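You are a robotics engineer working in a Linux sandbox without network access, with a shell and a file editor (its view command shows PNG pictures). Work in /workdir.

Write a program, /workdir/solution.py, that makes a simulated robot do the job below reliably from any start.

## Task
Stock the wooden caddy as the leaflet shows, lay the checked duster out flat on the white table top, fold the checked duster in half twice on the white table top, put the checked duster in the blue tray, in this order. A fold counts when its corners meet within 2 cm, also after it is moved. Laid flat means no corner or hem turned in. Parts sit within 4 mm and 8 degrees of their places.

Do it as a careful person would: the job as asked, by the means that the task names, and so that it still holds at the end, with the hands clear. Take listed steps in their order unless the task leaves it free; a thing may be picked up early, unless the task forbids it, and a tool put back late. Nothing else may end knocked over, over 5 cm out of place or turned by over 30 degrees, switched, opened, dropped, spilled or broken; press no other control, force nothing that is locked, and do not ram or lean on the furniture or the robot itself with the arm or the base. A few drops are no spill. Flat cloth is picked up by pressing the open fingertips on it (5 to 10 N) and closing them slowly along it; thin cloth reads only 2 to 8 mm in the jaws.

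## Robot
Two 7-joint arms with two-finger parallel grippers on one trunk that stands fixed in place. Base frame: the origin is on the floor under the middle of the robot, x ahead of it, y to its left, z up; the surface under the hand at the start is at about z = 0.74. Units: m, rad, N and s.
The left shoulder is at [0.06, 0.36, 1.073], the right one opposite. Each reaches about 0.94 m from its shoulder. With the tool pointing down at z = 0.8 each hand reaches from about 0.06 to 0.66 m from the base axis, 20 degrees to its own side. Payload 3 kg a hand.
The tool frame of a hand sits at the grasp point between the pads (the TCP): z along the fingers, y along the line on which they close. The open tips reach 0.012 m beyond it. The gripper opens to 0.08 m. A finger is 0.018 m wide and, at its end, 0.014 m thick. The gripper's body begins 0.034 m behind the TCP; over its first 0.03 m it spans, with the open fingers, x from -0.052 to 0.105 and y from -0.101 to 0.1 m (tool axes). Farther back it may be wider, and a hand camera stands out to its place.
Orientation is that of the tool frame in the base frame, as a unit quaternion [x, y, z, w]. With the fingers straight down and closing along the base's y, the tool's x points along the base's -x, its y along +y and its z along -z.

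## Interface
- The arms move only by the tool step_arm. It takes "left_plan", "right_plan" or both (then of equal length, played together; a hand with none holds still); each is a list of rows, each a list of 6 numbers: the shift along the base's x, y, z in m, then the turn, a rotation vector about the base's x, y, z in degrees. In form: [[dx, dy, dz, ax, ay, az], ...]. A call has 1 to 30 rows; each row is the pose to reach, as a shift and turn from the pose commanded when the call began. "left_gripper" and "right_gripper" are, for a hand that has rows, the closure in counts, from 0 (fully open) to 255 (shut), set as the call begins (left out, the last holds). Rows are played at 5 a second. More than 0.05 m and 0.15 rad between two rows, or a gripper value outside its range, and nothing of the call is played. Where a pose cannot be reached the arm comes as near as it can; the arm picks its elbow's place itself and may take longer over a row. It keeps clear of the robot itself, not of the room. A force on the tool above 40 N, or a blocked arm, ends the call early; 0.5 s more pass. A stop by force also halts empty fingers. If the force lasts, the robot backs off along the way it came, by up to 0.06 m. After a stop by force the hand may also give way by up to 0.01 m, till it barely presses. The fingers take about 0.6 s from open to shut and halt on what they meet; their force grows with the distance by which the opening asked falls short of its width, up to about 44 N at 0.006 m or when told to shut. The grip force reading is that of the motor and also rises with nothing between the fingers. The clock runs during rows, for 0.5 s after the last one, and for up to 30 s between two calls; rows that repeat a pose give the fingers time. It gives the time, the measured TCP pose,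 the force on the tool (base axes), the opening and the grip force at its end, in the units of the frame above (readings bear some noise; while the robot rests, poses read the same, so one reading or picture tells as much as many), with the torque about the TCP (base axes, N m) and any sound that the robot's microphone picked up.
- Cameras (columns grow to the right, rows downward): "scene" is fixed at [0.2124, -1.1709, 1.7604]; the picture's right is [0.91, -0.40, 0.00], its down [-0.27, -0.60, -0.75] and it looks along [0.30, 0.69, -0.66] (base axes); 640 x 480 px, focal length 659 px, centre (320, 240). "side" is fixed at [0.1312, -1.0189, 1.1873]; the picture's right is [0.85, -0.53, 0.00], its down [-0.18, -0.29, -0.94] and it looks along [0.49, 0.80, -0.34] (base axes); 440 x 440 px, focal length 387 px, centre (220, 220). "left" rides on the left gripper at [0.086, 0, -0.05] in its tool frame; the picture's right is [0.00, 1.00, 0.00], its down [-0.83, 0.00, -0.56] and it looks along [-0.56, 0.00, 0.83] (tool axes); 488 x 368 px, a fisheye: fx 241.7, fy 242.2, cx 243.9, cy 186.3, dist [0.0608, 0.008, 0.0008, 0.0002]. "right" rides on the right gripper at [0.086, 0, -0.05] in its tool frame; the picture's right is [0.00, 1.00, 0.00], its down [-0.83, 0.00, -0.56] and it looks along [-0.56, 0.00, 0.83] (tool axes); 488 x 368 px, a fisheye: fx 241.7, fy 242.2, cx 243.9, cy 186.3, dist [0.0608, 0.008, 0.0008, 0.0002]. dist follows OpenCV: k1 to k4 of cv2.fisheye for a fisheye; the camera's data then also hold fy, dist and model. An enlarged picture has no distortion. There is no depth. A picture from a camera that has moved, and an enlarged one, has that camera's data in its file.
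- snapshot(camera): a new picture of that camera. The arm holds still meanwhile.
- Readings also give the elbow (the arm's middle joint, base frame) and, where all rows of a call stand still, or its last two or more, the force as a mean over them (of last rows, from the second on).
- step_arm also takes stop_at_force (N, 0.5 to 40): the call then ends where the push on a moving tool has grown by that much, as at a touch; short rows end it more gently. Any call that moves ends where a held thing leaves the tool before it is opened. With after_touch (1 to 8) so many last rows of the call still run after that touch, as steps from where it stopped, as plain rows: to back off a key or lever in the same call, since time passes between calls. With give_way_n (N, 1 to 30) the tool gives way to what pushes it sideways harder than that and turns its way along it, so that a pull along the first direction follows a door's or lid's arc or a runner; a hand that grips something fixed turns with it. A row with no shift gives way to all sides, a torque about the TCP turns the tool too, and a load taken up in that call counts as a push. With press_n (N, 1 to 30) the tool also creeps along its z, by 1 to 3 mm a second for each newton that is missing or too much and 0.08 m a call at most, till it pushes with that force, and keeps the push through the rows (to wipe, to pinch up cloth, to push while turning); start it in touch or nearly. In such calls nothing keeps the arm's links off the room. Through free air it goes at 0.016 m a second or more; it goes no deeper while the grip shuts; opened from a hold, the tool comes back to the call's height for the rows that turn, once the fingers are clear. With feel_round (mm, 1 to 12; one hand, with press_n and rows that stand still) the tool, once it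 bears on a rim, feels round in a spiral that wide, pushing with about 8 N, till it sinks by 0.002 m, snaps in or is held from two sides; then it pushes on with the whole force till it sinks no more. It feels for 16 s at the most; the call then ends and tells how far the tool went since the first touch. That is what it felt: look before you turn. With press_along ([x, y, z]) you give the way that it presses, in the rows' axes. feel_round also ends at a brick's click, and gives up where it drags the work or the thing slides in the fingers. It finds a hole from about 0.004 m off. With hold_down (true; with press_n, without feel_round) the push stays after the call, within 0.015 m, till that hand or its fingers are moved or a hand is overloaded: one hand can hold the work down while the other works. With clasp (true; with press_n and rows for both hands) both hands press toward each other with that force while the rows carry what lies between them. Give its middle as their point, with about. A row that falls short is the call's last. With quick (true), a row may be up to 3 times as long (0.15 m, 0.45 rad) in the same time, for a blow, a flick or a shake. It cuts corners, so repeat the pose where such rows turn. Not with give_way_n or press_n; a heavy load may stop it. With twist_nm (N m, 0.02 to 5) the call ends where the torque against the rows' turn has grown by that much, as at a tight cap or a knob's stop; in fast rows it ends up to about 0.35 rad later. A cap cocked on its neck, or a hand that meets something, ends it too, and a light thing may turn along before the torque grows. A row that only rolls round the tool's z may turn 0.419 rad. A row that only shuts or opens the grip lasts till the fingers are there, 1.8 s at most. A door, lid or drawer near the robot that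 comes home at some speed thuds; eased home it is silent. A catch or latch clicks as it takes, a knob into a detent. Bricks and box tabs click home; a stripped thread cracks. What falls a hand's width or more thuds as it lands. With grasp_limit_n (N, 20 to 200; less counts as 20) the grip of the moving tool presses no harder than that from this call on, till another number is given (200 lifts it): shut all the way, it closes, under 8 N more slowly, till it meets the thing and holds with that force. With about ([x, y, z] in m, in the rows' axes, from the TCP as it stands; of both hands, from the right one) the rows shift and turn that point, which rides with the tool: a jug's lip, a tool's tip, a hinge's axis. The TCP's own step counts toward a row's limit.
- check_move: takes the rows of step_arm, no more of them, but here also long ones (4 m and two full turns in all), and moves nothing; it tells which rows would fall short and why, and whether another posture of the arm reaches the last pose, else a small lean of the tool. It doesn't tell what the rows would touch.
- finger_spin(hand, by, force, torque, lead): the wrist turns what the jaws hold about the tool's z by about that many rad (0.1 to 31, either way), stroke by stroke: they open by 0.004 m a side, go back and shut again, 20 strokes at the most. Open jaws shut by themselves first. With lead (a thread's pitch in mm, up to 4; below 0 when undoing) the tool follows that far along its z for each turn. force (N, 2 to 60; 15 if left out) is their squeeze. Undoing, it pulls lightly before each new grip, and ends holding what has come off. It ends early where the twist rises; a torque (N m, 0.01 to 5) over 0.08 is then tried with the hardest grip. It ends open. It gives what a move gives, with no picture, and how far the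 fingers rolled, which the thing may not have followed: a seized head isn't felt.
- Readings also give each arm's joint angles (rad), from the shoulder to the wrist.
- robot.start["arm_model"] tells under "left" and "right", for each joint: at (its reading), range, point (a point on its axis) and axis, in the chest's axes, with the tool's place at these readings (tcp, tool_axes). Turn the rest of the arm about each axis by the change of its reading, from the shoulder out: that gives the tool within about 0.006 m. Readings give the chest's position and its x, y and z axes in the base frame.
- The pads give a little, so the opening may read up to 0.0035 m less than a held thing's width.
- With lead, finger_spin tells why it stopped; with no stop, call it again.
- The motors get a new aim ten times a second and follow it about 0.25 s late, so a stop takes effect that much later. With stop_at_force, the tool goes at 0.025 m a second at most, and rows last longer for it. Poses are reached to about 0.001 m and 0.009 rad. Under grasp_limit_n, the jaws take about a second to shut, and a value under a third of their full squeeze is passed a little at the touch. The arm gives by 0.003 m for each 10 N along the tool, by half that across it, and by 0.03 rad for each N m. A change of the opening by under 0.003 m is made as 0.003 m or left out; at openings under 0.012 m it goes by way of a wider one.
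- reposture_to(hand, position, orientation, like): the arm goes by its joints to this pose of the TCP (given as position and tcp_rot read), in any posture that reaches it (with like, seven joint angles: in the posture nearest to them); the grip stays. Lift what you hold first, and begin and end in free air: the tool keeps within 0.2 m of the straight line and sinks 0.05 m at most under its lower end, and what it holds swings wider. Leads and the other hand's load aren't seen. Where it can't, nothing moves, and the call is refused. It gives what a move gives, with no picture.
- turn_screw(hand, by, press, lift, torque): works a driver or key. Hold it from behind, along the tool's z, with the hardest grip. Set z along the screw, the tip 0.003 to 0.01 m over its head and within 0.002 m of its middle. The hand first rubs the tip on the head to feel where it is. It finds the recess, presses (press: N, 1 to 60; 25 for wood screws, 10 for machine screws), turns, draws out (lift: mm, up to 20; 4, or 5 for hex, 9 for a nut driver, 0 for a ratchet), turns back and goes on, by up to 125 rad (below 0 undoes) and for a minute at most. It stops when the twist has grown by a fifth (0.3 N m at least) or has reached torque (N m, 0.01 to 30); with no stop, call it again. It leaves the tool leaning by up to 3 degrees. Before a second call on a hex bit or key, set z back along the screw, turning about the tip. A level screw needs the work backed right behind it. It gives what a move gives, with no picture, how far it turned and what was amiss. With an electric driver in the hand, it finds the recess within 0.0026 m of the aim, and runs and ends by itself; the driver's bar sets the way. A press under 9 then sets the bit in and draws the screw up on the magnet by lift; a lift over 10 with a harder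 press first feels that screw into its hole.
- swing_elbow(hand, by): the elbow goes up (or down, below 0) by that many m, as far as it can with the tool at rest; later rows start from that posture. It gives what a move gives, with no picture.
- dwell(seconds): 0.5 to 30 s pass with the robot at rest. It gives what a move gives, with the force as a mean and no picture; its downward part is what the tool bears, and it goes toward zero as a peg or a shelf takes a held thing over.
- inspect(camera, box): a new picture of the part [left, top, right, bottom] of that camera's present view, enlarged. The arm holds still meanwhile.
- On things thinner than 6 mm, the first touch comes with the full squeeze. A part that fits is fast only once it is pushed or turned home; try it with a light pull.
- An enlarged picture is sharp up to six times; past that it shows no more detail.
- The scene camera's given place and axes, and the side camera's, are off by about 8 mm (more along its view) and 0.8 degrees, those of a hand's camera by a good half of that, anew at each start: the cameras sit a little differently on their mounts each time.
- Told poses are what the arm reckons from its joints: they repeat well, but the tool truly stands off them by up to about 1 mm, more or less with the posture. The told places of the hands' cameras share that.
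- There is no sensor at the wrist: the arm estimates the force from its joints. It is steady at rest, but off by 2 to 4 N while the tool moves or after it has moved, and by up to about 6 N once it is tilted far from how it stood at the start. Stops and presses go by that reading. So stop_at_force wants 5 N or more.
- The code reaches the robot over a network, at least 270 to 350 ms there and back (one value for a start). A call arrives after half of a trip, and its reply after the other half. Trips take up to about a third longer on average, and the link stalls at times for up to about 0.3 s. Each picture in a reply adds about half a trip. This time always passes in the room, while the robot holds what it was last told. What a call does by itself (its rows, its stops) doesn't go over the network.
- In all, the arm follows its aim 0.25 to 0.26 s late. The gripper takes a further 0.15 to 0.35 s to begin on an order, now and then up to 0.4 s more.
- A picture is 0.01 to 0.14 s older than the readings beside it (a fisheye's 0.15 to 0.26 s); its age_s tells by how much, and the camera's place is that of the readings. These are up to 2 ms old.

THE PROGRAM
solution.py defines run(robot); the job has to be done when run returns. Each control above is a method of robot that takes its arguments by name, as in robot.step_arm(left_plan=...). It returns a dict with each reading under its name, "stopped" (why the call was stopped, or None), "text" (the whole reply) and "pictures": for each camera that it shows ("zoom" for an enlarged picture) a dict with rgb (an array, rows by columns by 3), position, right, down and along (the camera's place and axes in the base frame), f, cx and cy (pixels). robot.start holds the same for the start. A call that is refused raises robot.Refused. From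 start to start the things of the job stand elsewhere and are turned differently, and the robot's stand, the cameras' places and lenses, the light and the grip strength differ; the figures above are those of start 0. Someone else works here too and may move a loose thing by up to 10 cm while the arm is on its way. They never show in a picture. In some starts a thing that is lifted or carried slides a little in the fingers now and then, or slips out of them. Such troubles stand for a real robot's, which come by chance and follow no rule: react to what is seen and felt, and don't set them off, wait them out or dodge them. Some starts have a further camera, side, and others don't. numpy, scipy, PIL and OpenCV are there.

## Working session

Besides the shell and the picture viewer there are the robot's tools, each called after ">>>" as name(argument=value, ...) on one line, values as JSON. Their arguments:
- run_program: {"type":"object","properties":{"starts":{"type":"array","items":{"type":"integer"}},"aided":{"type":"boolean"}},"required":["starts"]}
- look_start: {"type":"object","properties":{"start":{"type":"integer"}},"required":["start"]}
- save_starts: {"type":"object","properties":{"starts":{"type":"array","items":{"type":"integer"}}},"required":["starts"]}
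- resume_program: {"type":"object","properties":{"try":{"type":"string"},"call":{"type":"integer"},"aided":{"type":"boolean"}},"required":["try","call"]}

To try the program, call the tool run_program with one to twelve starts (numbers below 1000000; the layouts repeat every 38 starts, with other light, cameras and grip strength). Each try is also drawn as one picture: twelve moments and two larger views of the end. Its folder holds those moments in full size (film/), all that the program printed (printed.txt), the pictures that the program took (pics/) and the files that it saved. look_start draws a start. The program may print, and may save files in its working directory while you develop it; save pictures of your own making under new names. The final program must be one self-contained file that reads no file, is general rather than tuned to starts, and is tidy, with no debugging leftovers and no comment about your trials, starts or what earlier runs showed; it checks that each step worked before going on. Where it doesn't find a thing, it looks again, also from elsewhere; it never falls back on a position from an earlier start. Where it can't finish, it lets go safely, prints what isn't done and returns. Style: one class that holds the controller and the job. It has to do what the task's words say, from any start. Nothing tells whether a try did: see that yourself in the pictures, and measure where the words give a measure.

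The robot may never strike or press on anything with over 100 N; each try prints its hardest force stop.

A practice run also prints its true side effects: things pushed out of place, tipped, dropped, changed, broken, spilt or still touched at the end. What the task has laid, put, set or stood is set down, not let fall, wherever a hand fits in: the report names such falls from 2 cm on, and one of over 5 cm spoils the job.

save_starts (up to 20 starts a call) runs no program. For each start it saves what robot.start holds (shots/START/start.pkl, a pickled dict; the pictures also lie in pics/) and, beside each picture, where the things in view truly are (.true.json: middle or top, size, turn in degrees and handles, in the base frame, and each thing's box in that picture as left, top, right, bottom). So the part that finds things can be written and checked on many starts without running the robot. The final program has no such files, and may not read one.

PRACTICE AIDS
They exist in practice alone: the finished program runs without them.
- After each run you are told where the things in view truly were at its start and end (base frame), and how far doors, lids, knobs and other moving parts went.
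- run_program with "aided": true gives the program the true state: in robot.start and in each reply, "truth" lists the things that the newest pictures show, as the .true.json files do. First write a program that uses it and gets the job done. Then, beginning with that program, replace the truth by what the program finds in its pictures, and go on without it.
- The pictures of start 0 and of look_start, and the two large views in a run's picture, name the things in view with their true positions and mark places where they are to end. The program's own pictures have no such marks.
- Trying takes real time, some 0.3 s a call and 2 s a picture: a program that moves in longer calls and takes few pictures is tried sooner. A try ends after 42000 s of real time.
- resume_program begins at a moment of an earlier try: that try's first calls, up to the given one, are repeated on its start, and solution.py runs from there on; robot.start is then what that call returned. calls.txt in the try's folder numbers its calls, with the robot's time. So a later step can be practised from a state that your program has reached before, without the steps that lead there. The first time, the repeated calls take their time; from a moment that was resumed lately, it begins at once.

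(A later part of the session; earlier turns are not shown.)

```bash
cd /workdir && grep -n "Trouble\|  sits\|stray\|  left\|  held\|  plan" runs/123_start325/log.txt | cut -c1-200 | tail -32; echo; grep -h "  sits" runs/12[0-3]*/log.txt runs/11[6-9]*/log.txt | awk '{print}' | python3 -c "
import sys,re,numpy as np
R=[list(map(float,re.findall(r'-?\d+\.?\d*(?:e-?\d+)?',l))) for l in sys.stdin]
R=np.array([r for r in R if len(r)==4]); d=np.hypot(R[:,0],R[:,1]); print(len(R),np.sort(d)[-15:].round(1),np.sort(R[:,2])[:15].round(2),np.sort(R[:,3])[:15].round(2))"
```

```text
190:  held [-0.9585 -0.9931] 0.6 [-0.976  -1.09   -0.6471] [2.5083 1.1801] 0.78
194:  left [-0.1072 -0.6145  9.1995] 0.0
197:  left [-0.456  -0.0121 -0.402 ] 0.0
201:  sits [-1.9166 -1.411 ] 0.8 1.0
202:  plan left red plan_seating 0.0 0.036
205:  plan left red plan_seating 0.0 0.036
214:  held [-0.6163  0.0687] 0.43 [-0.4537  0.0566 -0.8934] [ 1.3655 -2.5388] 0.63
218:  left [-0.3962 -0.024   0.1025] 0.0
222:  sits [-1.2042 -0.5271] 0.65 1.0
223:  plan left blue plan_seating 0.0 0.036
232:  held [-0.3072  0.2015] 0.49 [-0.439   0.193  -0.5084] [ 1.3135 -2.2751] 0.68
236:  left [-0.648  -0.1175  0.501 ] 0.0
240:  sits [-1.2529 -0.1199] 0.475 1.0
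241:  plan left amber plan_seating 0.0 0.054
250:  held [-0.2513  0.25  ] 0.69 [ 0.018   0.2055 -0.2967] [-0.1244  0.0095] 0.74
253:  left [-0.0318  1.0662 11.3985] 0.01100000000000001
257:  sits [-0.9888  0.6612] 0.4125 1.0
258:  plan left amber plan_seating 0.0 0.054
265:Trouble with the amber tape roll: stopped in row 5 (left hand): the held thing left the tool; the commanded pose is now the measured one
273:  stray spot [0.479  0.4899 0.768 ] 0.42758055664927574
284:  stray [0.4933 0.4901 0.749 ] [0.0119 0.0037 0.9999] [0.9882 0.9878 0.9878 0.9871]
285:  plan left amber plan_seating 0.0 0.054
294:  held [0.538 0.243] 0.63 [ 0.9623  0.1219 -0.65  ] [-0.1024  0.5485] 0.66
297:  left [-0.6985  0.0967 -0.2998] 0.0
301:  sits [-1.1848 -0.8413] 0.3875 1.0
302:  plan left amber plan_seating 14.323944878270593 0.053999999999999986
311:  held [0.9791 0.0551] 0.73 [ 0.3098 -0.0676  0.2915] [0.1004 0.2004] 0.75
324:  held [-0.486  -0.0127] 0.77 [ 0.0092  0.0013 -0.3437] [ 0.2348 -0.1911] 0.75
327:  left [ 0.6418 -0.1136 23.4986] 0.0
330:  left [-0.7381 -2.0424 -0.4988] 0.0
334:  sits [-1.4852 -3.9052] 0.425 1.0
335:Trouble with the amber tape roll: it does not sit in its place

611 [2.  2.  2.  2.  2.2 2.2 2.2 2.2 2.3 2.4 2.4 2.5 4.2 5.1 8.1] [0.26 0.28 0.29 0.3  0.31 0.31 0.31 0.32 0.32 0.34 0.34 0.34 0.34 0.35
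 0.35] [0.45 0.63 0.67 0.68 0.77 0.78 0.78 0.83 0.95 1.   1.   1.   1.   1.
 1.  ]
```

```bash
cd /workdir && grep -n "^def " src/b_geometry.py | tr '\n' ';' | cut -c1-3000; echo; sed -n '/^def hem_marks/,/^def holds_of/p' src/b_geometry.py; grep -n "def note_duster" -A22 dev/hook.py
```

```text
1:def unit(vector):;7:def length(vector):;12:def heading(angle):;17:def bearing(vector):;23:def leftward(vector):;28:def wrap(angle):;33:def at_height(xy, z):;39:def to_base(place, points):;47:def to_local(place, points):;54:def within(place, half, points):;59:def rigid(rotation, position):;66:def upright(position, yaw=0.0):;71:def transform(frame, points):;76:def tool_pose(position, yaw=0.0, lean=(0.0, 0.0)):;85:def camera_pose(eye, yaw, lean):;91:def shifted(pose, up=0.0, level=(0.0, 0.0)):;96:def tip_height(pose, reach):;101:def turn_between(first, second):;107:def subdivide(paths, step, swing):;124:def block(place, half, top, radius=0.0):;129:def side_gap(obstacle, points):;135:def gap(obstacles, points):;146:def rectangle(half):;151:def along_sides(corners, count=24):;156:def grid(*axes):;161:def project(view, points):;173:def sight_lines(view, pixels):;185:def ground(view):;193:def sample(view, points, image=None):;203:def level_grid(centre, reach, step, z):;209:def lightness(image):;215:def blueness(image):;220:def tint(image, colour):;232:def redness(image):;238:def reddish(image):;244:def disc(radius):;249:def largest_patch(mask, reach):;256:def evenly(loop, step):;264:def hull_line(outline):;271:def line_through(points):;277:def crossing(first, second):;282:def tips_of(outline):;299:def hem_marks(view, outline):;312:def stripes_along(view, start, end):;323:def corner_likeness(view, place, level, reach):;335:def hems_of(outline, marks):;348:def share_open(outline):;353:def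 holds_of(view, outline, marks, table):;388:def sheet_fit(outline, half):;399:def corners_of(outline, half):;409:def lies_flat(outline, marks, slack):;420:def tracks_of(grip, rows):;426:def ring_mean(image, inner, outer):;433:def circle(centre, radius, count=40):;438:def rim(centre, radius, count=40):;444:def pose_of(part):;453:def middle_of(part):;458:def flipped(part):;463:def stands(part):;468:def span_of(shape, held):;473:def grips_of(part):;489:def makeshift_grips(shape):;497:def hull_of(part, margin=0.003):;505:def block_of(part):;512:def hull_of_block(obstacle, margin=0.003):;519:def covered(view, hulls):;528:def outline_match(views, silhouettes, parts):;538:def edge_ways(image):;546:def ridge_match(views, ways, spools):;564:def best_place(rate, places, step, finest, size):;579:def fit_edges(view, strokes, pose, freedom, reaches=(6, 4, 2.5, 2)):;

def hem_marks(view, outline):
    """Along an outline: about 1 on a red hem, -1 on a cream one, and unsteady on a fold.

    The first stripe runs along every hem at the same distance from it.
    """
    ways = ndimage.uniform_filter1d(np.roll(outline, -9, 0) - np.roll(outline, 9, 0), 9, axis=0, mode="wrap")
    places = np.c_[ndimage.uniform_filter1d(outline, 17, axis=0, mode="wrap"), bearing(ways)]
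    patch = CHECK * grid(np.arange(-3.5, 4) / 8, np.arange(1, 13) / 12)
    points = at_height(to_base(places[:, None], patch), TABLE_Z + 0.004)
    tones = np.nan_to_num(sample(view, points, redness(view["image"])))
    return (tones * np.cos(2 * np.pi * (patch[:, 1] - HEM_STRIPE) / CHECK)).mean(1) / (0.45 * tones.std() + 1e-6)


def stripes_along(view, start, end):
    """The duster's stripes about a line, as a complex number.

    Its size, up to about 1, tells how well they run along the line, and its angle where a red one lies to the left.
    """
    offsets = CHECK * np.arange(-7.5, 8) / 8
    points = np.linspace(start, end, 40) + offsets[:, None, None] * unit(leftward(end - start))
    tones = np.nan_to_num(redness(sample(view, at_height(points, TABLE_Z + 0.004))))
    return (tones.mean(1) * np.exp(2j * np.pi * offsets / CHECK)).mean() / (0.45 * tones.std() + 1e-6)


def corner_likeness(view, place, level, reach):
    """How well, up to 1, the four checks at a corner of the duster show whole, within reach of a place."""
    offsets = grid(*[np.arange(-0.002, reach, 0.001)] * 2, np.arange(-2, 3) * 0.06 + place[2])
    places = to_base(place, offsets[length(offsets[:, :2].clip(0)) < reach])
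    patch = grid(*[np.arange(0.002, 0.031, 0.002)] * 2)
    points = at_height(to_base(places[:, None], patch), level)
    tones = np.nan_to_num(sample(view, points, redness(view["image"]).clip(-0.05)))
    stripes = np.clip(3 * np.cos(2 * np.pi * (patch - [HEM_STRIPE, 0.004]) / CHECK), -1, 1)
    stripes = (stripes - stripes.mean(0)) / stripes.std(0) / len(patch)
    return (np.abs(tones @ stripes).sum(1) / (np.sqrt(2) * tones.std(1) + 1e-6)).max()


def hems_of(outline, marks):
    """The stretches of hem in an outline: their points, and at which of their two ends they meet another squarely."""
    kinds = np.round(ndimage.median_filter(marks, 21, mode="wrap")).clip(-1, 1)
    square, cut = np.zeros(len(outline), bool), 0
    for tip in tips_of(outline):
        cut = length(outline - tip[:2]).argmin()
        sides = (cut + np.outer([1, -1], np.arange(30))) % len(outline)
        kinds[sides[:, :15]], kinds[cut] = kinds[sides[:, 15:16]], 0
        square[sides[:, 1]] = abs(tip[3] - np.pi / 2) < 0.45 and np.abs(marks[sides[:, 14:]].mean(1)).min() > 0.55
    runs = [list(run) for kind, run in itertools.groupby(np.roll(np.arange(len(outline)), -cut), kinds.item) if kind]
    return [(outline[run], square[[run[0], run[-1]]]) for run in runs]


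def share_open(outline):
    """The share of the whole duster that an outline takes in."""
    return cv2.contourArea(np.float32(outline)) / np.prod(2 * DUSTER_HALF)


def holds_of(view, outline, marks, table):
34:    def note_duster(views,outline):
35-        job.ndust=getattr(job,'ndust',0)+1; d=job.truth.get('checked duster')
36-        if d: D=np.array(d['own_corners']); print('  DUSTER',job.ndust,D[:,:2].tolist(),'adj',np.round(length(D-np.roll(D,-1,0))*1000),d['top_z'],d['lies_open'])
37-        dump('dust%02d'%job.ndust,dict(views=[{k:v for k,v in w.items() if k!='whole'} for w in views],outline=outline,truth=d,state=state(job),call=job.ncall))
38-    def note_fold(tag,plan):
39-        if not job.truth or tag=='drawn': return
40-        for h in HANDS if tag in('shut','over') else ['right'] if tag=='drawn' else []: job.order('inspect',camera=h,box=[144,130,344,330])
41-        if tag=='end': return
42-        F=np.array([*to_base(job.table,[-TABLE_HALF[0],0]),job.table[2]]); D=TC(job); X=np.c_[to_local(F,D),D[:,2]-TABLE_Z]*1000
43-        if tag=='start': job.corder=np.lexsort((-X[:,1],X[:,0]>100)); job.cmid=X[:,1].mean()
44-        print('  P',tag,np.round(X[job.corder]-[0,job.cmid,0]).astype(int).tolist(),*['%s %s w%.1f'%(h[0],np.round(np.r_[to_local(F,job.pose(h)[:3,3]),job.pose(h)[2,3]-PINCH_Z]*1000-[0,job.cmid,0]),job.opening(h)*1000) for h in HANDS],'draw %d'%(1000*job.draw))
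45-    job.note_fold=note_fold; job.span,job.press=0.07,10; job.rounds=10
46-    job.note_duster=note_duster; job.note_hang=job.note_action=lambda:None
47-    job.note_stray=note_stray; job.note_held=note_held; job.note_trouble=note_trouble
48-    return job
49-def pack(x):
50-    if isinstance(x,dict): return {k:(v.astype(np.float16) if k in('image','whole') else pack(v)) for k,v in x.items()}
51-    if isinstance(x,(list,tuple)): return [pack(v) for v in x]
52-    return x
53-def dump(name,x): pickle.dump(pack(x),open(name+'.pkl','wb'))
54-def state(j):
55-    d={k:getattr(j,k,None) for k in ('table','tray','leaflet','caddy','heap','duster','home','mount','gains','rest','arms')}
56-    d['loose']=[(p.colour,p.shape.name,p.spot,p.axis) for p in j.loose]; d['seated']=[STOCK.index(p) for p in j.seated]; return d
```

```bash
cd /workdir && sed -n '/^def tips_of/,/^def hem_marks/p;/^def holds_of/,/^def tracks_of/p' src/b_geometry.py; grep -h "DUSTER" runs/123_start328/log.txt | awk 'NR%2==0' | tail -16 | sed 's/\[\[.*\]\]//' ; grep -h "DUSTER" runs/123_start323/log.txt | sed -n '5~2p' | head -7 | sed 's/\[\[.*\]\]//'; cat tools/seq.py | head -30
```

```text
def tips_of(outline):
    """The tips of an outline, as rows of x, y, the yaw that each points to and its angle.

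    A tip with square sides is taken to be where they meet, for a cream check there is not in the outline.
    """
    ahead, behind = (unit(np.roll(outline, -reach, 0) - outline) for reach in (25, -25))
    angles, tips = (bearing(behind) - bearing(ahead)) % (2 * np.pi), []
    for k in np.flatnonzero((angles == ndimage.minimum_filter1d(angles, 51, mode="wrap")) & (angles < 2.35)):
        sides = [line_through(outline[(k + way * np.arange(9, 42)) % len(outline)]) for way in (1, -1)]
        corner, cosine = crossing(*sides), sides[0][1] @ sides[1][1]
        if abs(cosine) < 0.4 and length(corner - outline[k]) < 0.02:
            tips.append([*corner, bearing(-sides[0][1] - sides[1][1]), np.arccos(cosine)])
        else:
            tips.append([*outline[k], bearing(-ahead[k] - behind[k]), angles[k]])
    return np.reshape(tips, (-1, 4))


def hem_marks(view, outline):
def holds_of(view, outline, marks, table):
    """Ways to take cloth with two hands, so that it hangs more open: by a hem, the longer the better, or by tips."""
    holds, share = [], share_open(outline)
    opened = share > 0.7 and within(table, TABLE_HALF + 0.002, outline).mean() > 0.9
    corners = corners_of(outline, DUSTER_HALF) if opened and share > 0.85 else rectangle(DUSTER_HALF)
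    if opened and share > 0.96 * min(share_open(corners), 1):
        tucks = (length(outline - corners[:, None]).min(1) - 0.007).clip(0, 0.015)
        spots = corners + INSET * sum(unit(np.roll(corners, way, 0) - corners) for way in (1, -1))
        holds += [Hold(3 * share - 0.2 * (k % 2) + 70 * tucks[[k, k - 3]].sum(), spots[[k, k - 3]],
                       0.265 + 0.1 * (k % 2), True) for k in range(4)]
    for points, square in hems_of(outline, marks):
        run = length(np.diff(points[::5], axis=0)).sum() + 0.014
        overhangs = ~within(table, TABLE_HALF - 0.008, points[[0, -1]])
        whole = np.abs(run - 2 * DUSTER_HALF).min() < 0.018 or overhangs.sum() == 1
        square = square | (overhangs > overhangs[::-1])
        merit, square = 0.3 + 2.5 * run + 0.6 * square.sum() + 0.5 * whole, square & (whole or not square.all())
        spare = length(points[0] - points[-1]) - NARROWEST - INSET * square.sum()
        insets = np.where(square, INSET, min(spare / max(2 - square.sum(), 1), 0.055))
        if spare > 0 and insets.min() > 0.006 and not overhangs.all():
            ends = [way[int(inset / 0.002) - 2:][:16] for way, inset in zip((points, points[::-1]), insets)]
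            spots = [end[0] + side * INSET * unit(leftward(end[-1] - end[0])) for end, side in zip(ends, (1, -1))]
            hang = np.interp(run, [0.3, 0.33, 0.34, 0.4], [0.365, 0.365, 0.29, 0.265])
            holds.append(Hold(merit, np.array(spots), hang, opened and run > 0.295))
    for pair in itertools.combinations(tips_of(outline), 2):
        spots = np.array([to_base(tip[:3], [-0.04, 0.0]) for tip in pair])
        aside = (outline - pair[0][:2]) @ unit(leftward(pair[1] - pair[0]))
        span, overlap = length(spots[0] - spots[1]), min(aside.max(), -aside.min())
        if span > NARROWEST + overlap:
            weave = max(abs(stripes_along(view, *np.linspace(pair[0][:2], end, 7)[[1, -2]]))
                        for end in pair[1][:2] + np.outer([-0.05, 0.0, 0.05], leftward(pair[1] - pair[0])))
            merit = 1.25 + span - 0.2 * (pair[0][3] + pair[1][3]) - 2.5 * overlap + 0.7 * weave
            holds.append(Hold(merit, spots, np.interp(span, [0.27, 0.3, 0.42], [0.36, 0.28, 0.25]), False))
    return holds


def sheet_fit(outline, half):
    """The place at which a rectangle of these half sides covers an outline and runs along most of it."""
    def rate(places, step):
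        beyond = (np.abs(to_local(places[:, None], outline[::4])) - half).max(-1) / (step + 0.004)
        return np.exp(-beyond ** 2) - (beyond > 1)

    offsets = np.linspace(-0.05, 0.05, 11)
    places = grid(offsets, offsets, np.arange(0, np.pi, 0.05)) + [*(outline.min(0) + outline.max(0)) / 2, 0]
    return best_place(rate, places, 0.01, 0.001, length(half))[0]


def corners_of(outline, half):
    """The corners, anticlockwise, at which the four sides of a sheet meet; its first side spans half[0] twice."""
    outline = hull_line(outline)
    local = to_local(sheet_fit(outline, half), outline)
    local = (local - local.min(0)) / np.ptp(local, axis=0) - 0.5
    sides = [line_through(outline[(local @ way > 0) & (np.abs(local @ leftward(way)) < 0.8 * (local @ way))])
             for way in heading(np.arange(4) * np.pi / 2)]
    return np.array([crossing(sides[k], sides[k - 3]) for k in range(4)])


def lies_flat(outline, marks, slack):
    """Whether an outline is four whole, straight hems with their corners, give or take slack."""
    corners = corners_of(outline, DUSTER_HALF)
    excess = length(corners - np.roll(corners, -1, 0)) - np.tile(2 * DUSTER_HALF, 2)
    ways = outline - along_sides(corners, 14)[:, None]
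    misses, marks = length(ways).min(1), marks[length(ways).argmin(1)].reshape(-1, 4)[1:-1]
    print("  lies", np.round(np.r_[excess, misses[:4].max(), misses[4:-4].max()] * 1000), marks.mean(0).round(2))  # dev
    return (np.abs(excess - 0.002).max() < 0.012 + slack and misses.max() < 0.012 + slack / 4
            and (marks.mean(0)[:2] * marks.mean(0)[2:]).max() < -0.4)


def tracks_of(grip, rows):
  DUSTER 10  adj [298. 416. 315. 415.] 0.754 0.99
  DUSTER 12  adj [305. 416. 316. 412.] 0.757 0.99
  DUSTER 14  adj [301. 413. 315. 415.] 0.754 0.99
  DUSTER 16  adj [302. 416. 314. 415.] 0.755 0.99
  DUSTER 18  adj [302. 416. 318. 410.] 0.755 1.0
  DUSTER 20  adj [302. 416. 314. 415.] 0.756 0.99
  DUSTER 22  adj [309. 416. 316. 393.] 0.759 1.0
  DUSTER 24  adj [298. 416. 315. 414.] 0.755 0.97
  DUSTER 26  adj [302. 412. 317. 400.] 0.755 0.97
  DUSTER 28  adj [302. 416. 315. 410.] 0.754 0.99
  DUSTER 30  adj [300. 414. 316. 411.] 0.755 0.97
  DUSTER 32  adj [301. 414. 315. 408.] 0.755 1.0
  DUSTER 34  adj [303. 414. 317. 409.] 0.755 0.99
  DUSTER 36  adj [304. 414. 316. 407.] 0.755 0.99
  DUSTER 38  adj [287. 399. 317. 409.] 0.756 0.99
  DUSTER 40  adj [297. 405. 315. 413.] 0.756 0.98
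  DUSTER 5  adj [310. 411. 307. 399.] 0.75 0.99
  DUSTER 7  adj [316. 414. 307. 403.] 0.75 0.98
  DUSTER 9  adj [314. 409. 303. 403.] 0.75 1.0
  DUSTER 11  adj [314. 413. 300. 402.] 0.751 1.0
  DUSTER 13  adj [315. 414. 300. 398.] 0.752 1.0
  DUSTER 15  adj [315. 411. 300. 398.] 0.752 1.0
  DUSTER 17  adj [314. 409. 301. 404.] 0.752 1.0
# seq.py cols size run k... : top views at one scale, with the pinches that followed
exec(open('/workdir/tools/lib.py').read())
import re,os
cols,size=int(sys.argv[1]),int(sys.argv[2]); ims=[]; R=float(os.environ.get('R',0.28))
for a in sys.argv[3:]:
    if not a.isdigit(): r='/workdir/runs/'+a; log=open(r+'/log.txt').read(); continue
    d=undump(r+'/dust%02d.pkl'%int(a)); O=d['outline']; c=(O.min(0)+O.max(0))/2; st=2*R/size
    im=topshow(sample(d['views'][-1],level_grid(c,R,st,TABLE_Z+0.003))*1.2); n=len(im)
    px=lambda p:tuple(np.int32(np.round((n-1)/2-(np.array(p)[1::-1]-c[::-1])/st)).tolist())
    if d['truth']:
        for k,p in enumerate(d['truth']['own_corners']): cv2.circle(im,px(p),3,(0,255,0) if k%2 else (0,160,255),-1)
    seg=log.split('  DUSTER %d '%int(a))[1].split('  DUSTER')[0]
    for l in [l for l in seg.split('\n') if 'press_n' in l][:1]:
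        for p in re.findall(r' p(\[.*?\])',l): cv2.circle(im,px(eval(p)),6,(0,0,255),2)
    cv2.putText(im,r.split('start')[1]+'.'+a+' '+' '.join(re.findall(r'taut (\S+)',seg)+re.findall(r'  act (\S+)',seg)),(2,14),0,0.5,(255,0,255),2); ims.append(cv2.resize(im,(size,size)))
montage(ims,cols,'/workdir/view/a.png')
```

```bash
cd /workdir/tools && python3 seq.py 4 340 123_start328 10 12 14 18 22 32 123_start323 5 9 11 13 15 17; grep "  lies" ../runs/123_start328/log.txt | tail -16; echo; grep "  lies" ../runs/123_start323/log.txt | head -10
```

```text
  lies [ 8.  9.  5. -3. 10. 16.] [ 0.93 -0.95 -0.94  0.51]
  lies [ 5. 10.  8.  0.  7. 16.] [-1.07 -0.99  0.67  0.54]
  lies [ 2.  8.  7. -2. 10. 14.] [ 1.08 -0.97 -0.81  0.49]
  lies [ 4.  1.  4.  6.  9. 16.] [-0.85  0.32  1.06 -0.95]
  lies [ 1. -1.  8.  9. 11. 13.] [-1.06  0.35  0.74 -1.01]
  lies [ 3.  3. 10.  6. 11. 18.] [ 0.95  0.48 -0.95 -1.  ]
  lies [-9. -2. 11.  8.  8.  6.] [-1.06  0.14  0.74 -1.  ]
  lies [ 6. 10.  4. -4. 10. 13.] [ 0.96 -0.95 -0.92  0.39]
  lies [ 6.  6. -5. -3. 10.  6.] [ 1.11 -0.97 -0.67  0.24]
  lies [-7.  4.  9.  4. 10.  9.] [-1.02  0.11  0.84 -0.97]
  lies [ 5. -2.  5.  6. 11. 15.] [ 1.01  0.41 -0.98 -0.98]
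  lies [-4.  3. 10.  6.  9. 10.] [-1.06  0.22  0.75 -0.99]
  lies [ 5. -0.  3.  5. 10. 13.] [ 1.03  0.4  -0.92 -0.99]
  lies [-7.  6.  7.  6.  8.  7.] [-0.77  0.13  1.02 -0.92]
  lies [-1. -1.  9.  8. 18. 12.] [-1.06  0.24  0.75 -0.97]
  lies [ 2. 13.  5. -5. 13. 14.] [ 0.96 -0.74 -0.94  0.45]

  lies [-248. -161. -243. -135.   28.   26.] [-0.57 -0.55 -0.42 -0.52]
  lies [-59.  77. -83.  82. 187. 161.] [-0.18 -0.11 -0.18 -0.18]
  lies [ -3. -31.  -9. -49.  30.  37.] [ 1.06  0.27 -0.12 -0.86]
  lies [ 3.  5.  3.  6. 13.  7.] [ 1.03  0.85 -0.87 -0.97]
  lies [ 4.  4.  7.  5. 13.  3.] [-1.06  0.89  0.78 -1.  ]
  lies [-2.  4. 10.  8. 14.  5.] [ 1.06  0.89 -0.84 -0.98]
  lies [ 8.  5.  2.  7. 14.  4.] [-0.97 -0.95  0.96  0.77]
  lies [ 3.  7.  7.  5. 15.  4.] [-1.05 -0.95  0.76  0.92]
  lies [ 3.  2.  2.  8. 13.  4.] [ 0.9   0.9  -0.96 -0.89]
  lies [ 1.  3. 10.  5. 12.  3.] [ 1.06  0.87 -0.84 -0.96]
```

View /workdir/view/a.png

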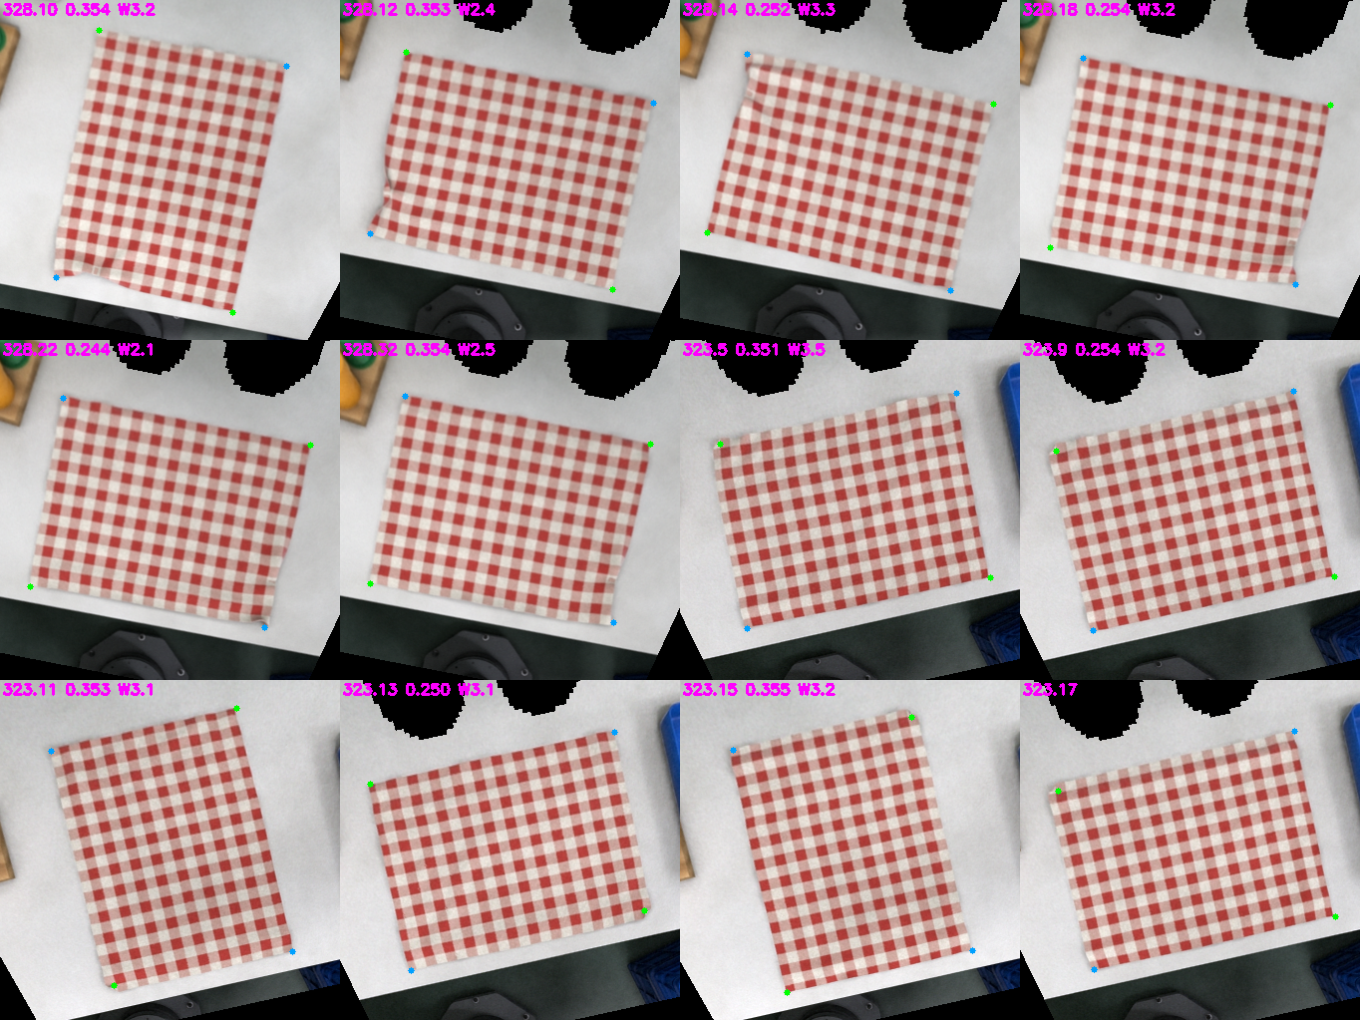

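```bash
cd /workdir && for r in 319 323 324 326 327; do echo == $r; awk '/^READY/{f=1} /STAGE stowed|Trouble with the duster/{print; f=0} f' runs/123_start$r/log.txt | grep -a "^  P shut\|^  P start\|^X left\|Trouble\|overhangs\|STAGE" | cut -c1-200; done | head -110
```

```text
== 319
  overhangs [ 8.9462 10.0721]
  P start [[-9, 3, 1], [-4, 0, 6], [-14, -1, 3], [-4, -3, 1]] l [  8. 185.  59.] w79.9 r [ 9. 19. 58.] w40.0 draw 20
  P shut [[17, 5, 31], [17, 3, 39], [13, 2, 45], [-5, -1, 5]] l [ 17. 185.  19.] w4.1 r [18. 18. 19.] w3.3 draw 20
Trouble hook missed
  overhangs [ 8.7262 14.1541]
  overhangs [ 9.3925 11.0705]
  P start [[-6, 4, 2], [-17, 0, 2], [-9, -1, 6], [-4, -2, 1]] l [  8. 184.  59.] w79.9 r [ 8. 19. 59.] w29.6 draw 20
  P shut [[18, 3, 28], [14, 2, 41], [17, 0, 39], [-1, -2, 2]] l [ 17. 185.  19.] w4.1 r [17. 19. 19.] w3.3 draw 20
X left [[0.0, 0.0], [0.0, 50.810001373291016]] [[1.0, 0.0], [0.0, 1.0]]
Trouble hook missed
  overhangs [7.6764 6.9632]
  overhangs [ 9.8795 11.0108]
  P start [[-10, 2, 2], [-5, 2, 1], [-19, -1, 2], [-15, -3, 7]] l [  8. 185.  59.] w79.9 r [ 8. 18. 59.] w29.6 draw 20
  P shut [[18, 4, 30], [-2, 2, 1], [14, 4, 43], [16, 1, 42]] l [ 17. 185.  19.] w3.0 r [18. 17. 19.] w3.3 draw 20
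Trouble hook missed
  overhangs [-0.3866  5.0573]
  overhangs [11.4277  9.388 ]
  P start [[-11, 2, 2], [-6, 0, 1], [-19, 0, 0], [-17, -2, 5]] l [  8. 187.  60.] w79.9 r [ 9. 18. 58.] w30.3 draw 20
  P shut [[17, 3, 31], [1, 2, 1], [12, 2, 43], [15, 1, 46]] l [ 17. 187.  19.] w3.7 r [18. 18. 19.] w3.3 draw 20
X left [[0.0, 0.0], [0.0, 43.130001068115234]] [[1.0, 0.02], [0.0, 1.0]]
Trouble hook missed
Trouble with the duster: its hem could not be taken
  overhangs [10.1544 10.0853]
  P start [[-5, 3, 6], [-9, 0, 0], [-13, 0, 2], [-11, -2, 1]] l [  8. 187.  59.] w79.9 r [ 8. 18. 59.] w40.0 draw 20
  P shut [[16, 6, 42], [16, 2, 30], [14, 4, 45], [14, 2, 40]] l [ 17. 188.  19.] w4.1 r [17. 17. 19.] w4.1 draw 20
X left [[0.0, 0.0], [0.0, 0.0]] [[1.0, 0.03], [0.0, 1.0]]
STAGE stowed 0.006928203230275516
== 323
  overhangs [9.8881 9.7589]
  P start [[0, 9, 8], [-10, 0, 2], [-9, -4, 1], [-3, -5, 9]] l [  8. 187.  58.] w79.9 r [ 8. 14. 58.] w40.0 draw 20
  P shut [[19, 10, 25], [16, -2, 28], [-6, -3, 2], [16, -6, 34]] l [ 17. 187.  19.] w4.1 r [17. 14. 19.] w3.3 draw 20
Trouble hook missed
  overhangs [10.9631  6.6039]
  overhangs [8.9373 9.1562]
  P start [[0, 9, 9], [-11, 0, 2], [-8, -3, 1], [-4, -7, 13]] l [  8. 186.  59.] w79.9 r [ 8. 12. 58.] w30.0 draw 20
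  P shut [[18, 11, 25], [16, -1, 30], [-6, 1, 1], [17, -7, 34]] l [ 17. 186.  19.] w4.1 r [17. 12. 19.] w3.3 draw 20
X left [[0.0, 0.0], [15.0, 43.72999954223633]] [[1.0, 0.0], [0.12, 1.0]]
Trouble hook missed
  overhangs [8.8175 4.4063]
  overhangs [9.7474 9.006 ]
  P start [[-1, 9, 7], [-12, 4, 1], [-12, -2, 1], [-5, -11, 7]] l [  8. 187.  59.] w79.9 r [ 8.  8. 59.] w30.7 draw 20
  P shut [[19, 13, 27], [16, 7, 30], [14, 2, 38], [16, -7, 37]] l [ 17. 187.  19.] w4.1 r [17.  9. 19.] w4.1 draw 20
X left [[0.0, 0.0], [0.0, 0.0]] [[1.0, 0.0], [0.0, 1.0]]
Trouble with the duster: its corners are not where they belong
  overhangs [9.0161 9.0968]
  P start [[-11, 3, 12], [-11, 2, 8], [-12, -2, 12], [-8, -3, 1]] l [  9. 185.  59.] w79.9 r [ 8. 18. 60.] w40.0 draw 20
  P shut [[17, 0, 35], [17, 0, 29], [16, -5, 34], [1, -3, 1]] l [ 17. 185.  19.] w4.1 r [18. 18. 19.] w3.3 draw 20
Trouble hook missed
  overhangs [13.3688 -2.6821]
  overhangs [10.7033  9.4562]
  P start [[-14, 2, 8], [-13, 1, 13], [-11, -1, 1], [-15, -2, 11]] l [  8. 184.  59.] w79.9 r [ 9. 20. 59.] w30.3 draw 20
  P shut [[15, 0, 30], [18, -2, 36], [8, 0, 21], [16, -5, 35]] l [ 18. 184.  18.] w4.1 r [18. 20. 19.] w4.1 draw 20
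X left [[0.0, 0.0], [0.0, 0.0]] [[1.0, 0.0], [0.15, 1.0]]
STAGE stowed 0.011180339887498959
== 324
  overhangs [ 9.7011 11.2089]
  P start [[-13, 1, 7], [-10, 1, 1], [-4, 0, 7], [-4, -1, 1]] l [  8. 186.  60.] w79.8 r [ 7. 18. 59.] w40.1 draw 20
  P shut [[14, 11, 46], [14, 10, 39], [15, 8, 42], [16, 5, 29]] l [ 17. 186.  19.] w2.7 r [16. 17. 19.] w4.4 draw 20
Trouble hook missed
  overhangs [-2.9377 13.4542]
  overhangs [ 9.9308 11.2735]
  P start [[-12, 2, 2], [-15, 1, 8], [-10, 0, 9], [-3, -3, 1]] l [  8. 185.  60.] w79.6 r [ 9. 15. 59.] w29.8 draw 20
  P shut [[15, 11, 39], [14, 13, 46], [15, 10, 45], [16, 3, 29]] l [ 17. 185.  19.] w4.0 r [17. 16. 19.] w4.2 draw 20
X left [[0.0, 0.0], [0.0, 0.0]] [[0.98, 1.0], [0.0, 1.0]]
STAGE stowed 0.013379088160259664
== 326
  overhangs [ 9.6779 11.2231]
  P start [[-9, 8, 9], [-12, -1, 4], [-4, -2, 3], [-5, -5, 2]] l [  8. 185.  59.] w79.7 r [ 8. 17. 59.] w40.0 draw 20
  P shut [[17, 8, 37], [16, 1, 37], [18, 2, 26], [-1, -3, 9]] l [ 17. 185.  19.] w4.2 r [17. 17. 19.] w3.4 draw 20
Trouble hook missed
  overhangs [2.7983 4.7331]
  overhangs [ 9.4453 10.9302]
  P start [[-13, 6, 10], [-8, -1, 3], [-15, -1, 5], [-10, -4, 2]] l [  8. 184.  59.] w80.0 r [ 8. 17. 58.] w29.8 draw 20
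  P shut [[15, 9, 43], [16, 1, 32], [15, 2, 42], [16, -2, 29]] l [ 17. 184.  19.] w4.2 r [17. 17. 19.] w4.2 draw 20
X left [[0.0, 0.0], [0.0, 0.0]] [[1.0, 0.48], [0.0, 1.0]]
STAGE stowed 0.01067707825203132
== 327
Trouble with the duster: its corners are not where they belong
  overhangs [9.2977 9.8942]
Trouble REFUSED reposture_to was refused: it found no way there; nothing moved right [-0.699  0.113  1.18   2.895 -1.611  0.241  0.597]
  P start [[-11, 5, 1], [-10, -1, 8], [-11, -1, -1], [-13, -2, 3]] l [  8. 186.  59.] w79.5 r [ 9. 15. 59.] w39.9 draw 60
  P shut [[16, 7, 34], [17, 1, 42], [17, 1, 31], [16, -1, 40]] l [ 17. 186.  19.] w4.0 r [17. 15. 19.] w4.0 draw 60
X left [[0.0, 0.0], [0.0, 0.0]] [[1.0, 0.0], [0.0, 1.0]]
STAGE stowed 0.009848857801796113
```

```bash
cd /workdir && for r in 322 327; do echo == $r; grep -a -n -B4 -A2 "force on the tool\|above 40\|over 40\| N on" runs/123_start$r/log.txt | cut -c1-260 | head -30; done; grep -a -h -o "stopped in[^;]*" runs/123_start322/log.txt | sed 's/row [0-9]*//' | sort | uniq -c | sort -rn | head
```

```text
== 322
105-#91 166.6/184 snap left  
106-  SLID [-4.6194 -0.7778  2.0033] 7
107-  held [-0.578  -0.4895] 0.32 [-3.9815 -0.3154  2.6145] [0.6998 1.7073] 0.55
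108-#92 168.9/186 step  l n4 p[0.5445, 0.2137, 0.8495] f[-1.6, 0.9, 3.2] w0.0432  
109:#93 171.9/191 step  l n12 p[0.5444, 0.2135, 0.8125] f[-1.4, 1.6, -0.2] w0.0432  stop_at_force stopped in row 10 (left hand): the force on the tool changed by as much as was asked; the commanded pose now lies on the row's line, as far along as the tool got
110-  left [-0.5244 -0.4803 19.1867] 0.0
111-#94 173.6/195 step  l n4 p[0.5446, 0.2127, 0.7955] f[-0.1, -1.4, 3.6] w0.0428  stop_at_force 
--
145-#120 215.1/234 snap left  
146-  held [-0.046   0.5194] 0.47 [-1.948   0.3618  1.5163] [ 1.5087 -1.8019] 0.69
147-#121 217.7/236 step  l n6 p[0.6088, 0.2692, 0.8037] f[-0.3, 0.8, -1.9] w0.036  
148-#122 219.3/237 step  l n3 p[0.6091, 0.2684, 0.8036] f[-0.9, 0.9, -2.6] w0.036  
149:#123 220.9/239 step  l n4 p[0.6091, 0.2686, 0.7961] f[-0.3, 1.2, -1.4] w0.036  stop_at_force stopped in row 4 (left hand): the force on the tool changed by as much as was asked; the commanded pose now lies on the row's line, as far along as the tool got
150-  left [-0.4524  0.1756  8.8993] 0.0
151-#124 222.1/240 step  l n2 p[0.6093, 0.2684, 0.7877] f[-0.2, 2.2, -0.1] w0.036  stop_at_force 
--
250-#197 362.0/380 repo  l n0 p[0.3324, 0.5464, 1.0406] f[-0.9, 0.8, 0.8] w0.0648 dq 0.02 
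251-#198 364.2/381 repo  r n0 p[0.5639, -0.3194, 0.9996] f[-0.8, -1.4, -0.9] w0.04 dq 0.01 
252-#199 366.5/382 repo  r n0 p[0.5287, 0.0835, 0.8434] f[-2.0, -1.5, 0.7] w0.04 dq 0.01 
253-#200 369.0/388 step  r n6 p[0.5282, 0.0832, 0.7638] f[-1.0, 0.1, 2.2] w0.0408  
254:#201 371.7/398 step  r n9 p[0.529, 0.0838, 0.758] f[-2.5, -1.0, 3.4] w0.0408  stop_at_force stopped in row 9 (right hand): the force on the tool changed by as much as was asked; the commanded pose now lies on the row's line, as far along as the tool got
255-#202 373.2/407 step  r n3 p[0.5288, 0.0836, 0.7571] f[-0.6, -0.6, 6.8] w0.0412  stop_at_force 
256-#203 379.1/444 step  r n1 p[0.5288, 0.0833, 0.7571] f[-0.6, -1.1, 4.8] w0.0072  stop_at_force 
--
273-#214 414.6/567 repo  l n0 p[0.5395, 0.3252, 0.9826] f[-0.9, 2.1, -1.9] w0.0648 dq 0.02 
274-#215 416.9/569 repo  l n0 p[0.4886, -0.054, 0.8411] f[-0.9, 1.4, 0.1] w0.0648 dq 0.01 
275-#216 422.0/572 repo  r n0 p[0.6279, -0.0398, 0.8411] f[-1.4, -0.7, 0.8] w0.0424 dq 0.01 
276-#217 424.4/576 step  l n6 p[0.4889, -0.0539, 0.762] f[-0.5, 1.4, -0.1] w0.042 r n6 p[0.6273, -0.0402, 0.7609] f[-2.0, 0.2, 1.1] w0.0424  
277:#218 426.7/585 step  l n9 p[0.4889, -0.0541, 0.7555] f[0.3, 1.0, 1.8] w0.042  stop_at_force stopped in row 7 (left hand): the force on the tool changed by as much as was asked; the commanded pose now lies on the row's line, as far along as the tool got
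278:#219 428.6/593 step  r n9 p[0.6279, -0.0396, 0.758] f[-1.5, 1.3, 1.9] w0.0404  stop_at_force stopped in row 5 (right hand): the force on the tool changed by as much as was asked; the commanded pose now lies on the row's line, as far along as the tool got
== 327
270-  act H1.1 [ 0.7478 -0.1617  0.4104]
271-#213 368.7/377 repo  l n0 p[0.5354, -0.1728, 0.841] f[0.2, 1.2, -0.5] w0.065 dq 0.01 
272-#214 370.8/378 repo  r n0 p[0.7288, -0.2586, 0.8413] f[-0.1, -0.9, 0.5] w0.0399 dq 0.03 
273-#215 373.6/382 step  l n6 p[0.5356, -0.1728, 0.761] f[0.1, -0.3, -0.5] w0.0413 r n6 p[0.7286, -0.259, 0.761] f[1.3, -1.5, 0.4] w0.0429  
274:#216 375.8/388 step  l n9 p[0.5359, -0.1732, 0.7576] f[-0.1, -0.8, 1.0] w0.0413  stop_at_force stopped in row 7 (left hand): the force on the tool changed by as much as was asked; the commanded pose now lies on the row's line, as far along as the tool got
275:#217 378.4/395 step  r n9 p[0.7293, -0.2582, 0.7547] f[1.6, -1.4, 1.8] w0.0409  stop_at_force stopped in row 9 (right hand): the force on the tool changed by as much as was asked; the commanded pose now lies on the row's line, as far along as the tool got
276-#218 379.8/400 step  l n3 p[0.5358, -0.1733, 0.7573] f[0.5, -0.5, 2.5] w0.0413 r n3 p[0.7288, -0.2582, 0.7542] f[1.3, -1.7, 4.5] w0.0409  stop_at_force 
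277-#219 385.6/431 step  l n1 p[0.5359, -0.1736, 0.7572] f[0.4, -0.9, 2.7] w0.0046 r n1 p[0.7291, -0.2591, 0.7548] f[1.1, -0.5, 4.6] w0.0076  stop_at_force 
--
301-#234 430.9/553 repo  l n0 p[0.6668, -0.1569, 0.8406] f[-0.1, 1.4, 0.6] w0.0422 dq 0.03 
302-#235 434.5/555 repo  r n0 p[0.6524, -0.3269, 1.0011] f[0.1, -0.2, 0.7] w0.0426 dq 0.02 
303-#236 436.1/556 repo  r n0 p[0.6531, -0.3261, 0.8408] f[1.1, -1.3, 0.5] w0.0426 dq 0.02 
304-#237 438.1/559 step  l n6 p[0.667, -0.1573, 0.7611] f[0.1, 1.5, 1.2] w0.0422 r n6 p[0.653, -0.3263, 0.7609] f[0.6, -1.9, 1.1] w0.0426  
305:#238 440.4/565 step  l n9 p[0.6675, -0.1576, 0.7561] f[-0.5, 0.5, 2.1] w0.0422  stop_at_force stopped in row 7 (left hand): the force on the tool changed by as much as was asked; the commanded pose now lies on the row's line, as far along as the tool got
306:#239 442.7/573 step  r n9 p[0.6534, -0.3263, 0.7557] f[0.4, -1.5, 1.2] w0.0323  stop_at_force stopped in row 7 (right hand): the force on the tool changed by as much as was asked; the commanded pose now lies on the row's line, as far along as the tool got
307-#240 444.1/578 step  l n3 p[0.6676, -0.1576, 0.7559] f[-0.8, 0.5, 3.5] w0.0422 r n3 p[0.6532, -0.3263, 0.7552] f[1.0, -1.3, 4.7] w0.0422  stop_at_force 
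308-#241 446.9/590 step  l n1 p[0.6681, -0.158, 0.7564] f[0.1, 0.6, 4.5] w0.0023 r n1 p[0.6535, -0.3263, 0.7552] f[0.1, -0.7, 4.5] w0.0023  stop_at_force 
309-#242 448.4/596 step  l n3 p[0.6681, -0.1574, 0.7634] f[-0.3, -0.4, -0.8] w0.0023 r n3 p[0.6526, -0.3263, 0.7623] f[0.6, -0.5, -0.7] w0.0023  
310-#243 453.2/616 step  l n20 p[0.7648, -0.0573, 1.1389] f[1.7, -0.2, 0.2] w0.0023 r n20 p[0.8337, -0.2131, 1.1442] f[0.2, -0.5, 0.0] w0.0023  
311:#244 454.9/623 step  l n13 p[0.7597, -0.048, 1.1392] f[2.8, -1.7, 0.5] w0.0023 r n13 p[0.8323, -0.2095, 1.1435] f[-0.9, 0.3, 0.8] w0.0023  stop_at_force stopped in row 5 (left hand): the force on the tool changed by as much as was asked; the commanded pose
312-#245 455.9/626 step  l n1 p[0.7627, -0.0523, 1.1393] f[0.8, 0.5, -1.5] w0.0023 r n1 p[0.8294, -0.2044, 1.1437] f[0.2, -1.4, -0.2] w0.0023  
313-  taut 0.165
--
331-#257 486.8/689 repo  l n0 p[0.564, -0.05, 0.8406] f[-1.4, 0.4, -1.1] w0.0422 dq 0.01 
332-#258 488.1/690 repo  r n0 p[0.5221, -0.2056, 1.2184] f[0.9, -1.5, -0.9] w0.0422 dq 0.01 
333-#259 490.5/691 repo  r n0 p[0.6558, -0.3037, 0.8403] f[0.7, -0.8, 0.4] w0.0422 dq 0.01 
334-#260 492.5/694 step  l n6 p[0.5641, -0.0497, 0.7608] f[0.5, 0.3, -0.6] w0.0422 r n6 p[0.6563, -0.3037, 0.7612] f[0.9, -1.4, -0.1] w0.0422  
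335:#261 494.8/699 step  l n9 p[0.5647, -0.0502, 0.7544] f[0.4, -0.2, 0.4] w0.0422  stop_at_force stopped in row 8 (left hand): the force on the tool changed by as much as was asked; the commanded pose now lies on the row's line, as far along as the tool got
336:#262 497.3/706 step  r n9 p[0.6567, -0.3037, 0.7538] f[0.7, -0.3, 0.7] w0.0422  stop_at_force stopped in row 8 (right hand): the force on the tool changed by as much as was asked; the commanded pose now lies on the row's line, as far along as the tool got
337-#263 498.7/710 step  l n3 p[0.5647, -0.0502, 0.7541] f[0.4, 0.1, 2.0] w0.0422 r n3 p[0.6563, -0.3037, 0.7536] f[1.6, -0.9, 3.0] w0.0422  stop_at_force 
     17 stopped in  (left hand): the force on the tool changed by as much as was asked
     11 stopped in  (right hand): the force on the tool changed by as much as was asked
      1 stopped in  (right hand): the force on the tool passed its limit at 75 N (the readings are from after the stop)
      1 stopped in  (right hand): the force on the tool passed its limit at 61 N (the readings are from after the stop)
```

```bash
cd /workdir; for r in 123_start322 123_start327 121_start295 121_start297; do echo == $r; grep -a -n -B3 -A1 "passed its limit" runs/$r/log.txt | sed 's/the force on the tool changed by as much as was asked.*/TOUCH/; s/(the readings.*//; s/stop_at_force//' | cut -c1-230 | head -12; done
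```

```text
== 123_start322
469-#359 800.5/1186 step  l n6 p[0.3617, 0.0361, 0.7629] f[-1.0, 2.6, -0.2] w0.0796 r n6 p[0.3762, -0.1776, 0.7626] f[-0.8, -0.2, 0.3] w0.08  
470-#360 803.2/1191 step  l n9 p[0.3619, 0.0358, 0.7539] f[-1.1, 0.8, 0.5] w0.0796   stopped in row 9 (left hand): TOUCH
471-#361 806.0/1198 step  r n9 p[0.3765, -0.1776, 0.7541] f[-0.9, 0.5, 3.2] w0.08   stopped in row 9 (right hand): TOUCH
472:#362 808.5/1206 step  l n3 p[0.3616, 0.0356, 0.7539] f[-1.7, 0.8, 2.1] w0.0796 r n3 p[0.3763, -0.1773, 0.7547] f[-0.3, -0.5, 2.9] w0.08   stopped in row 3 (right hand): the force on the tool passed its limit at 75 N 
473-#363 810.1/1211 step  l n1 p[0.3579, 0.0369, 0.7542] f[0.9, 1.3, -0.7] w0.0796 r n1 p[0.3735, -0.1767, 0.7538] f[-1.4, 0.5, 4.9] w0.08   
--
487-#373 833.6/1228 step  l n6 p[0.3603, 0.0369, 0.7631] f[1.1, -0.2, -0.6] w0.0796 r n6 p[0.3734, -0.1771, 0.7627] f[-1.0, -1.6, -0.6] w0.08  
488-#374 836.5/1233 step  l n9 p[0.3603, 0.0369, 0.754] f[-0.9, 2.1, 0.9] w0.0796   stopped in row 9 (left hand): TOUCH
489-#375 839.2/1240 step  r n9 p[0.3738, -0.1765, 0.7539] f[-1.6, -0.9, 3.5] w0.08   stopped in row 9 (right hand): TOUCH
490:#376 841.7/1247 step  l n3 p[0.3602, 0.0371, 0.7539] f[1.6, 0.6, 0.7] w0.0796 r n3 p[0.374, -0.176, 0.7543] f[-0.8, -0.3, 1.3] w0.08   stopped in row 3 (right hand): the force on the tool passed its limit at 61 N 
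491-#377 844.1/1253 step  l n1 p[0.3575, 0.0361, 0.7541] f[-0.3, 0.3, -0.2] w0.0796 r n1 p[0.3726, -0.1766, 0.7563] f[0.1, -0.1, 1.2] w0.08   
== 123_start327
514-#394 832.2/1199 step  l n6 p[0.4834, -0.1084, 0.7634] f[0.5, 0.6, 0.0] w0.0799 r n6 p[0.4343, -0.4182, 0.7634] f[1.3, -0.4, 0.2] w0.0799  
515-#395 834.9/1203 step  l n9 p[0.4841, -0.1083, 0.7538] f[0.3, -0.4, 0.7] w0.0799   stopped in row 9 (left hand): TOUCH
516-#396 837.6/1210 step  r n9 p[0.4342, -0.4183, 0.7537] f[1.9, -0.2, 1.5] w0.0799   stopped in row 9 (right hand): TOUCH
517:#397 840.0/1216 step  l n3 p[0.4839, -0.1083, 0.7538] f[-0.5, -0.1, 0.3] w0.0799 r n3 p[0.4347, -0.4183, 0.7536] f[1.9, -0.2, 3.1] w0.0799   stopped in row 3 (right hand): the force on the tool passed its limit at 58 N 
518-  MOVED checked duster [0.456, -0.267, 0.741] [0.492, -0.26, 0.741] None None tilt None
== 121_start295
1311-#967 2437.9/4888 step  r n9 p[0.4501, -0.3243, 0.754] f[-2.4, -2.9, 2.7] w0.0796   stopped in row 9 (right hand): TOUCH
1312-#968 2439.3/4891 step  l n3 p[0.4664, -0.1114, 0.7541] f[0.3, 2.0, 1.7] w0.0799 r n3 p[0.4502, -0.3243, 0.7538] f[-3.8, -2.7, 12.3] w0.0796   
1313-#969 2440.3/4894 step  l n1 p[0.4634, -0.1099, 0.754] f[0.5, 2.7, 1.6] w0.0799 r n1 p[0.4494, -0.3239, 0.7537] f[-3.0, -0.9, 9.3] w0.0796   
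1314:#970 2441.3/4897 step  l n3 p[0.4632, -0.1099, 0.7549] f[0.9, 1.8, 0.1] w0.0799 r n3 p[0.4488, -0.3236, 0.7542] f[-3.3, -1.0, 1.7] w0.0796  stopped in row 1 (right hand): the force on the tool passed its limit at 50 N 
1315:Trouble with the duster: stopped in row 1 (right hand): the force on the tool passed its limit at 50 N 
1316-#971 2444.6/4906 step  l n1 p[0.4629, -0.1098, 0.7544] f[1.4, 1.3, 0.0] w0.0403  
== 121_start297
547-#421 905.8/1448 step  l n6 p[0.4208, -0.0219, 0.7629] f[-0.5, 0.6, 1.2] w0.0799 r n6 p[0.4003, -0.2349, 0.7634] f[-0.4, -0.7, 1.6] w0.0797  
548-#422 908.6/1453 step  l n9 p[0.4206, -0.0222, 0.7542] f[0.0, -0.2, 0.9] w0.0799   stopped in row 9 (left hand): TOUCH
549-#423 911.4/1461 step  r n9 p[0.4002, -0.2352, 0.7538] f[1.2, -0.8, 2.5] w0.0797   stopped in row 9 (right hand): TOUCH
550:#424 913.1/1467 step  l n3 p[0.4205, -0.0222, 0.7542] f[1.0, 0.1, 1.9] w0.0799 r n3 p[0.4001, -0.2351, 0.754] f[0.6, -0.3, 2.4] w0.0797   stopped in row 3 (right hand): the force on the tool passed its limit at 51 N 
551-#425 914.1/1470 step  l n1 p[0.4177, -0.0173, 0.7543] f[1.0, -0.2, 0.2] w0.0799 r n1 p[0.3997, -0.231, 0.7537] f[-0.2, -2.3, 3.1] w0.0797   
```

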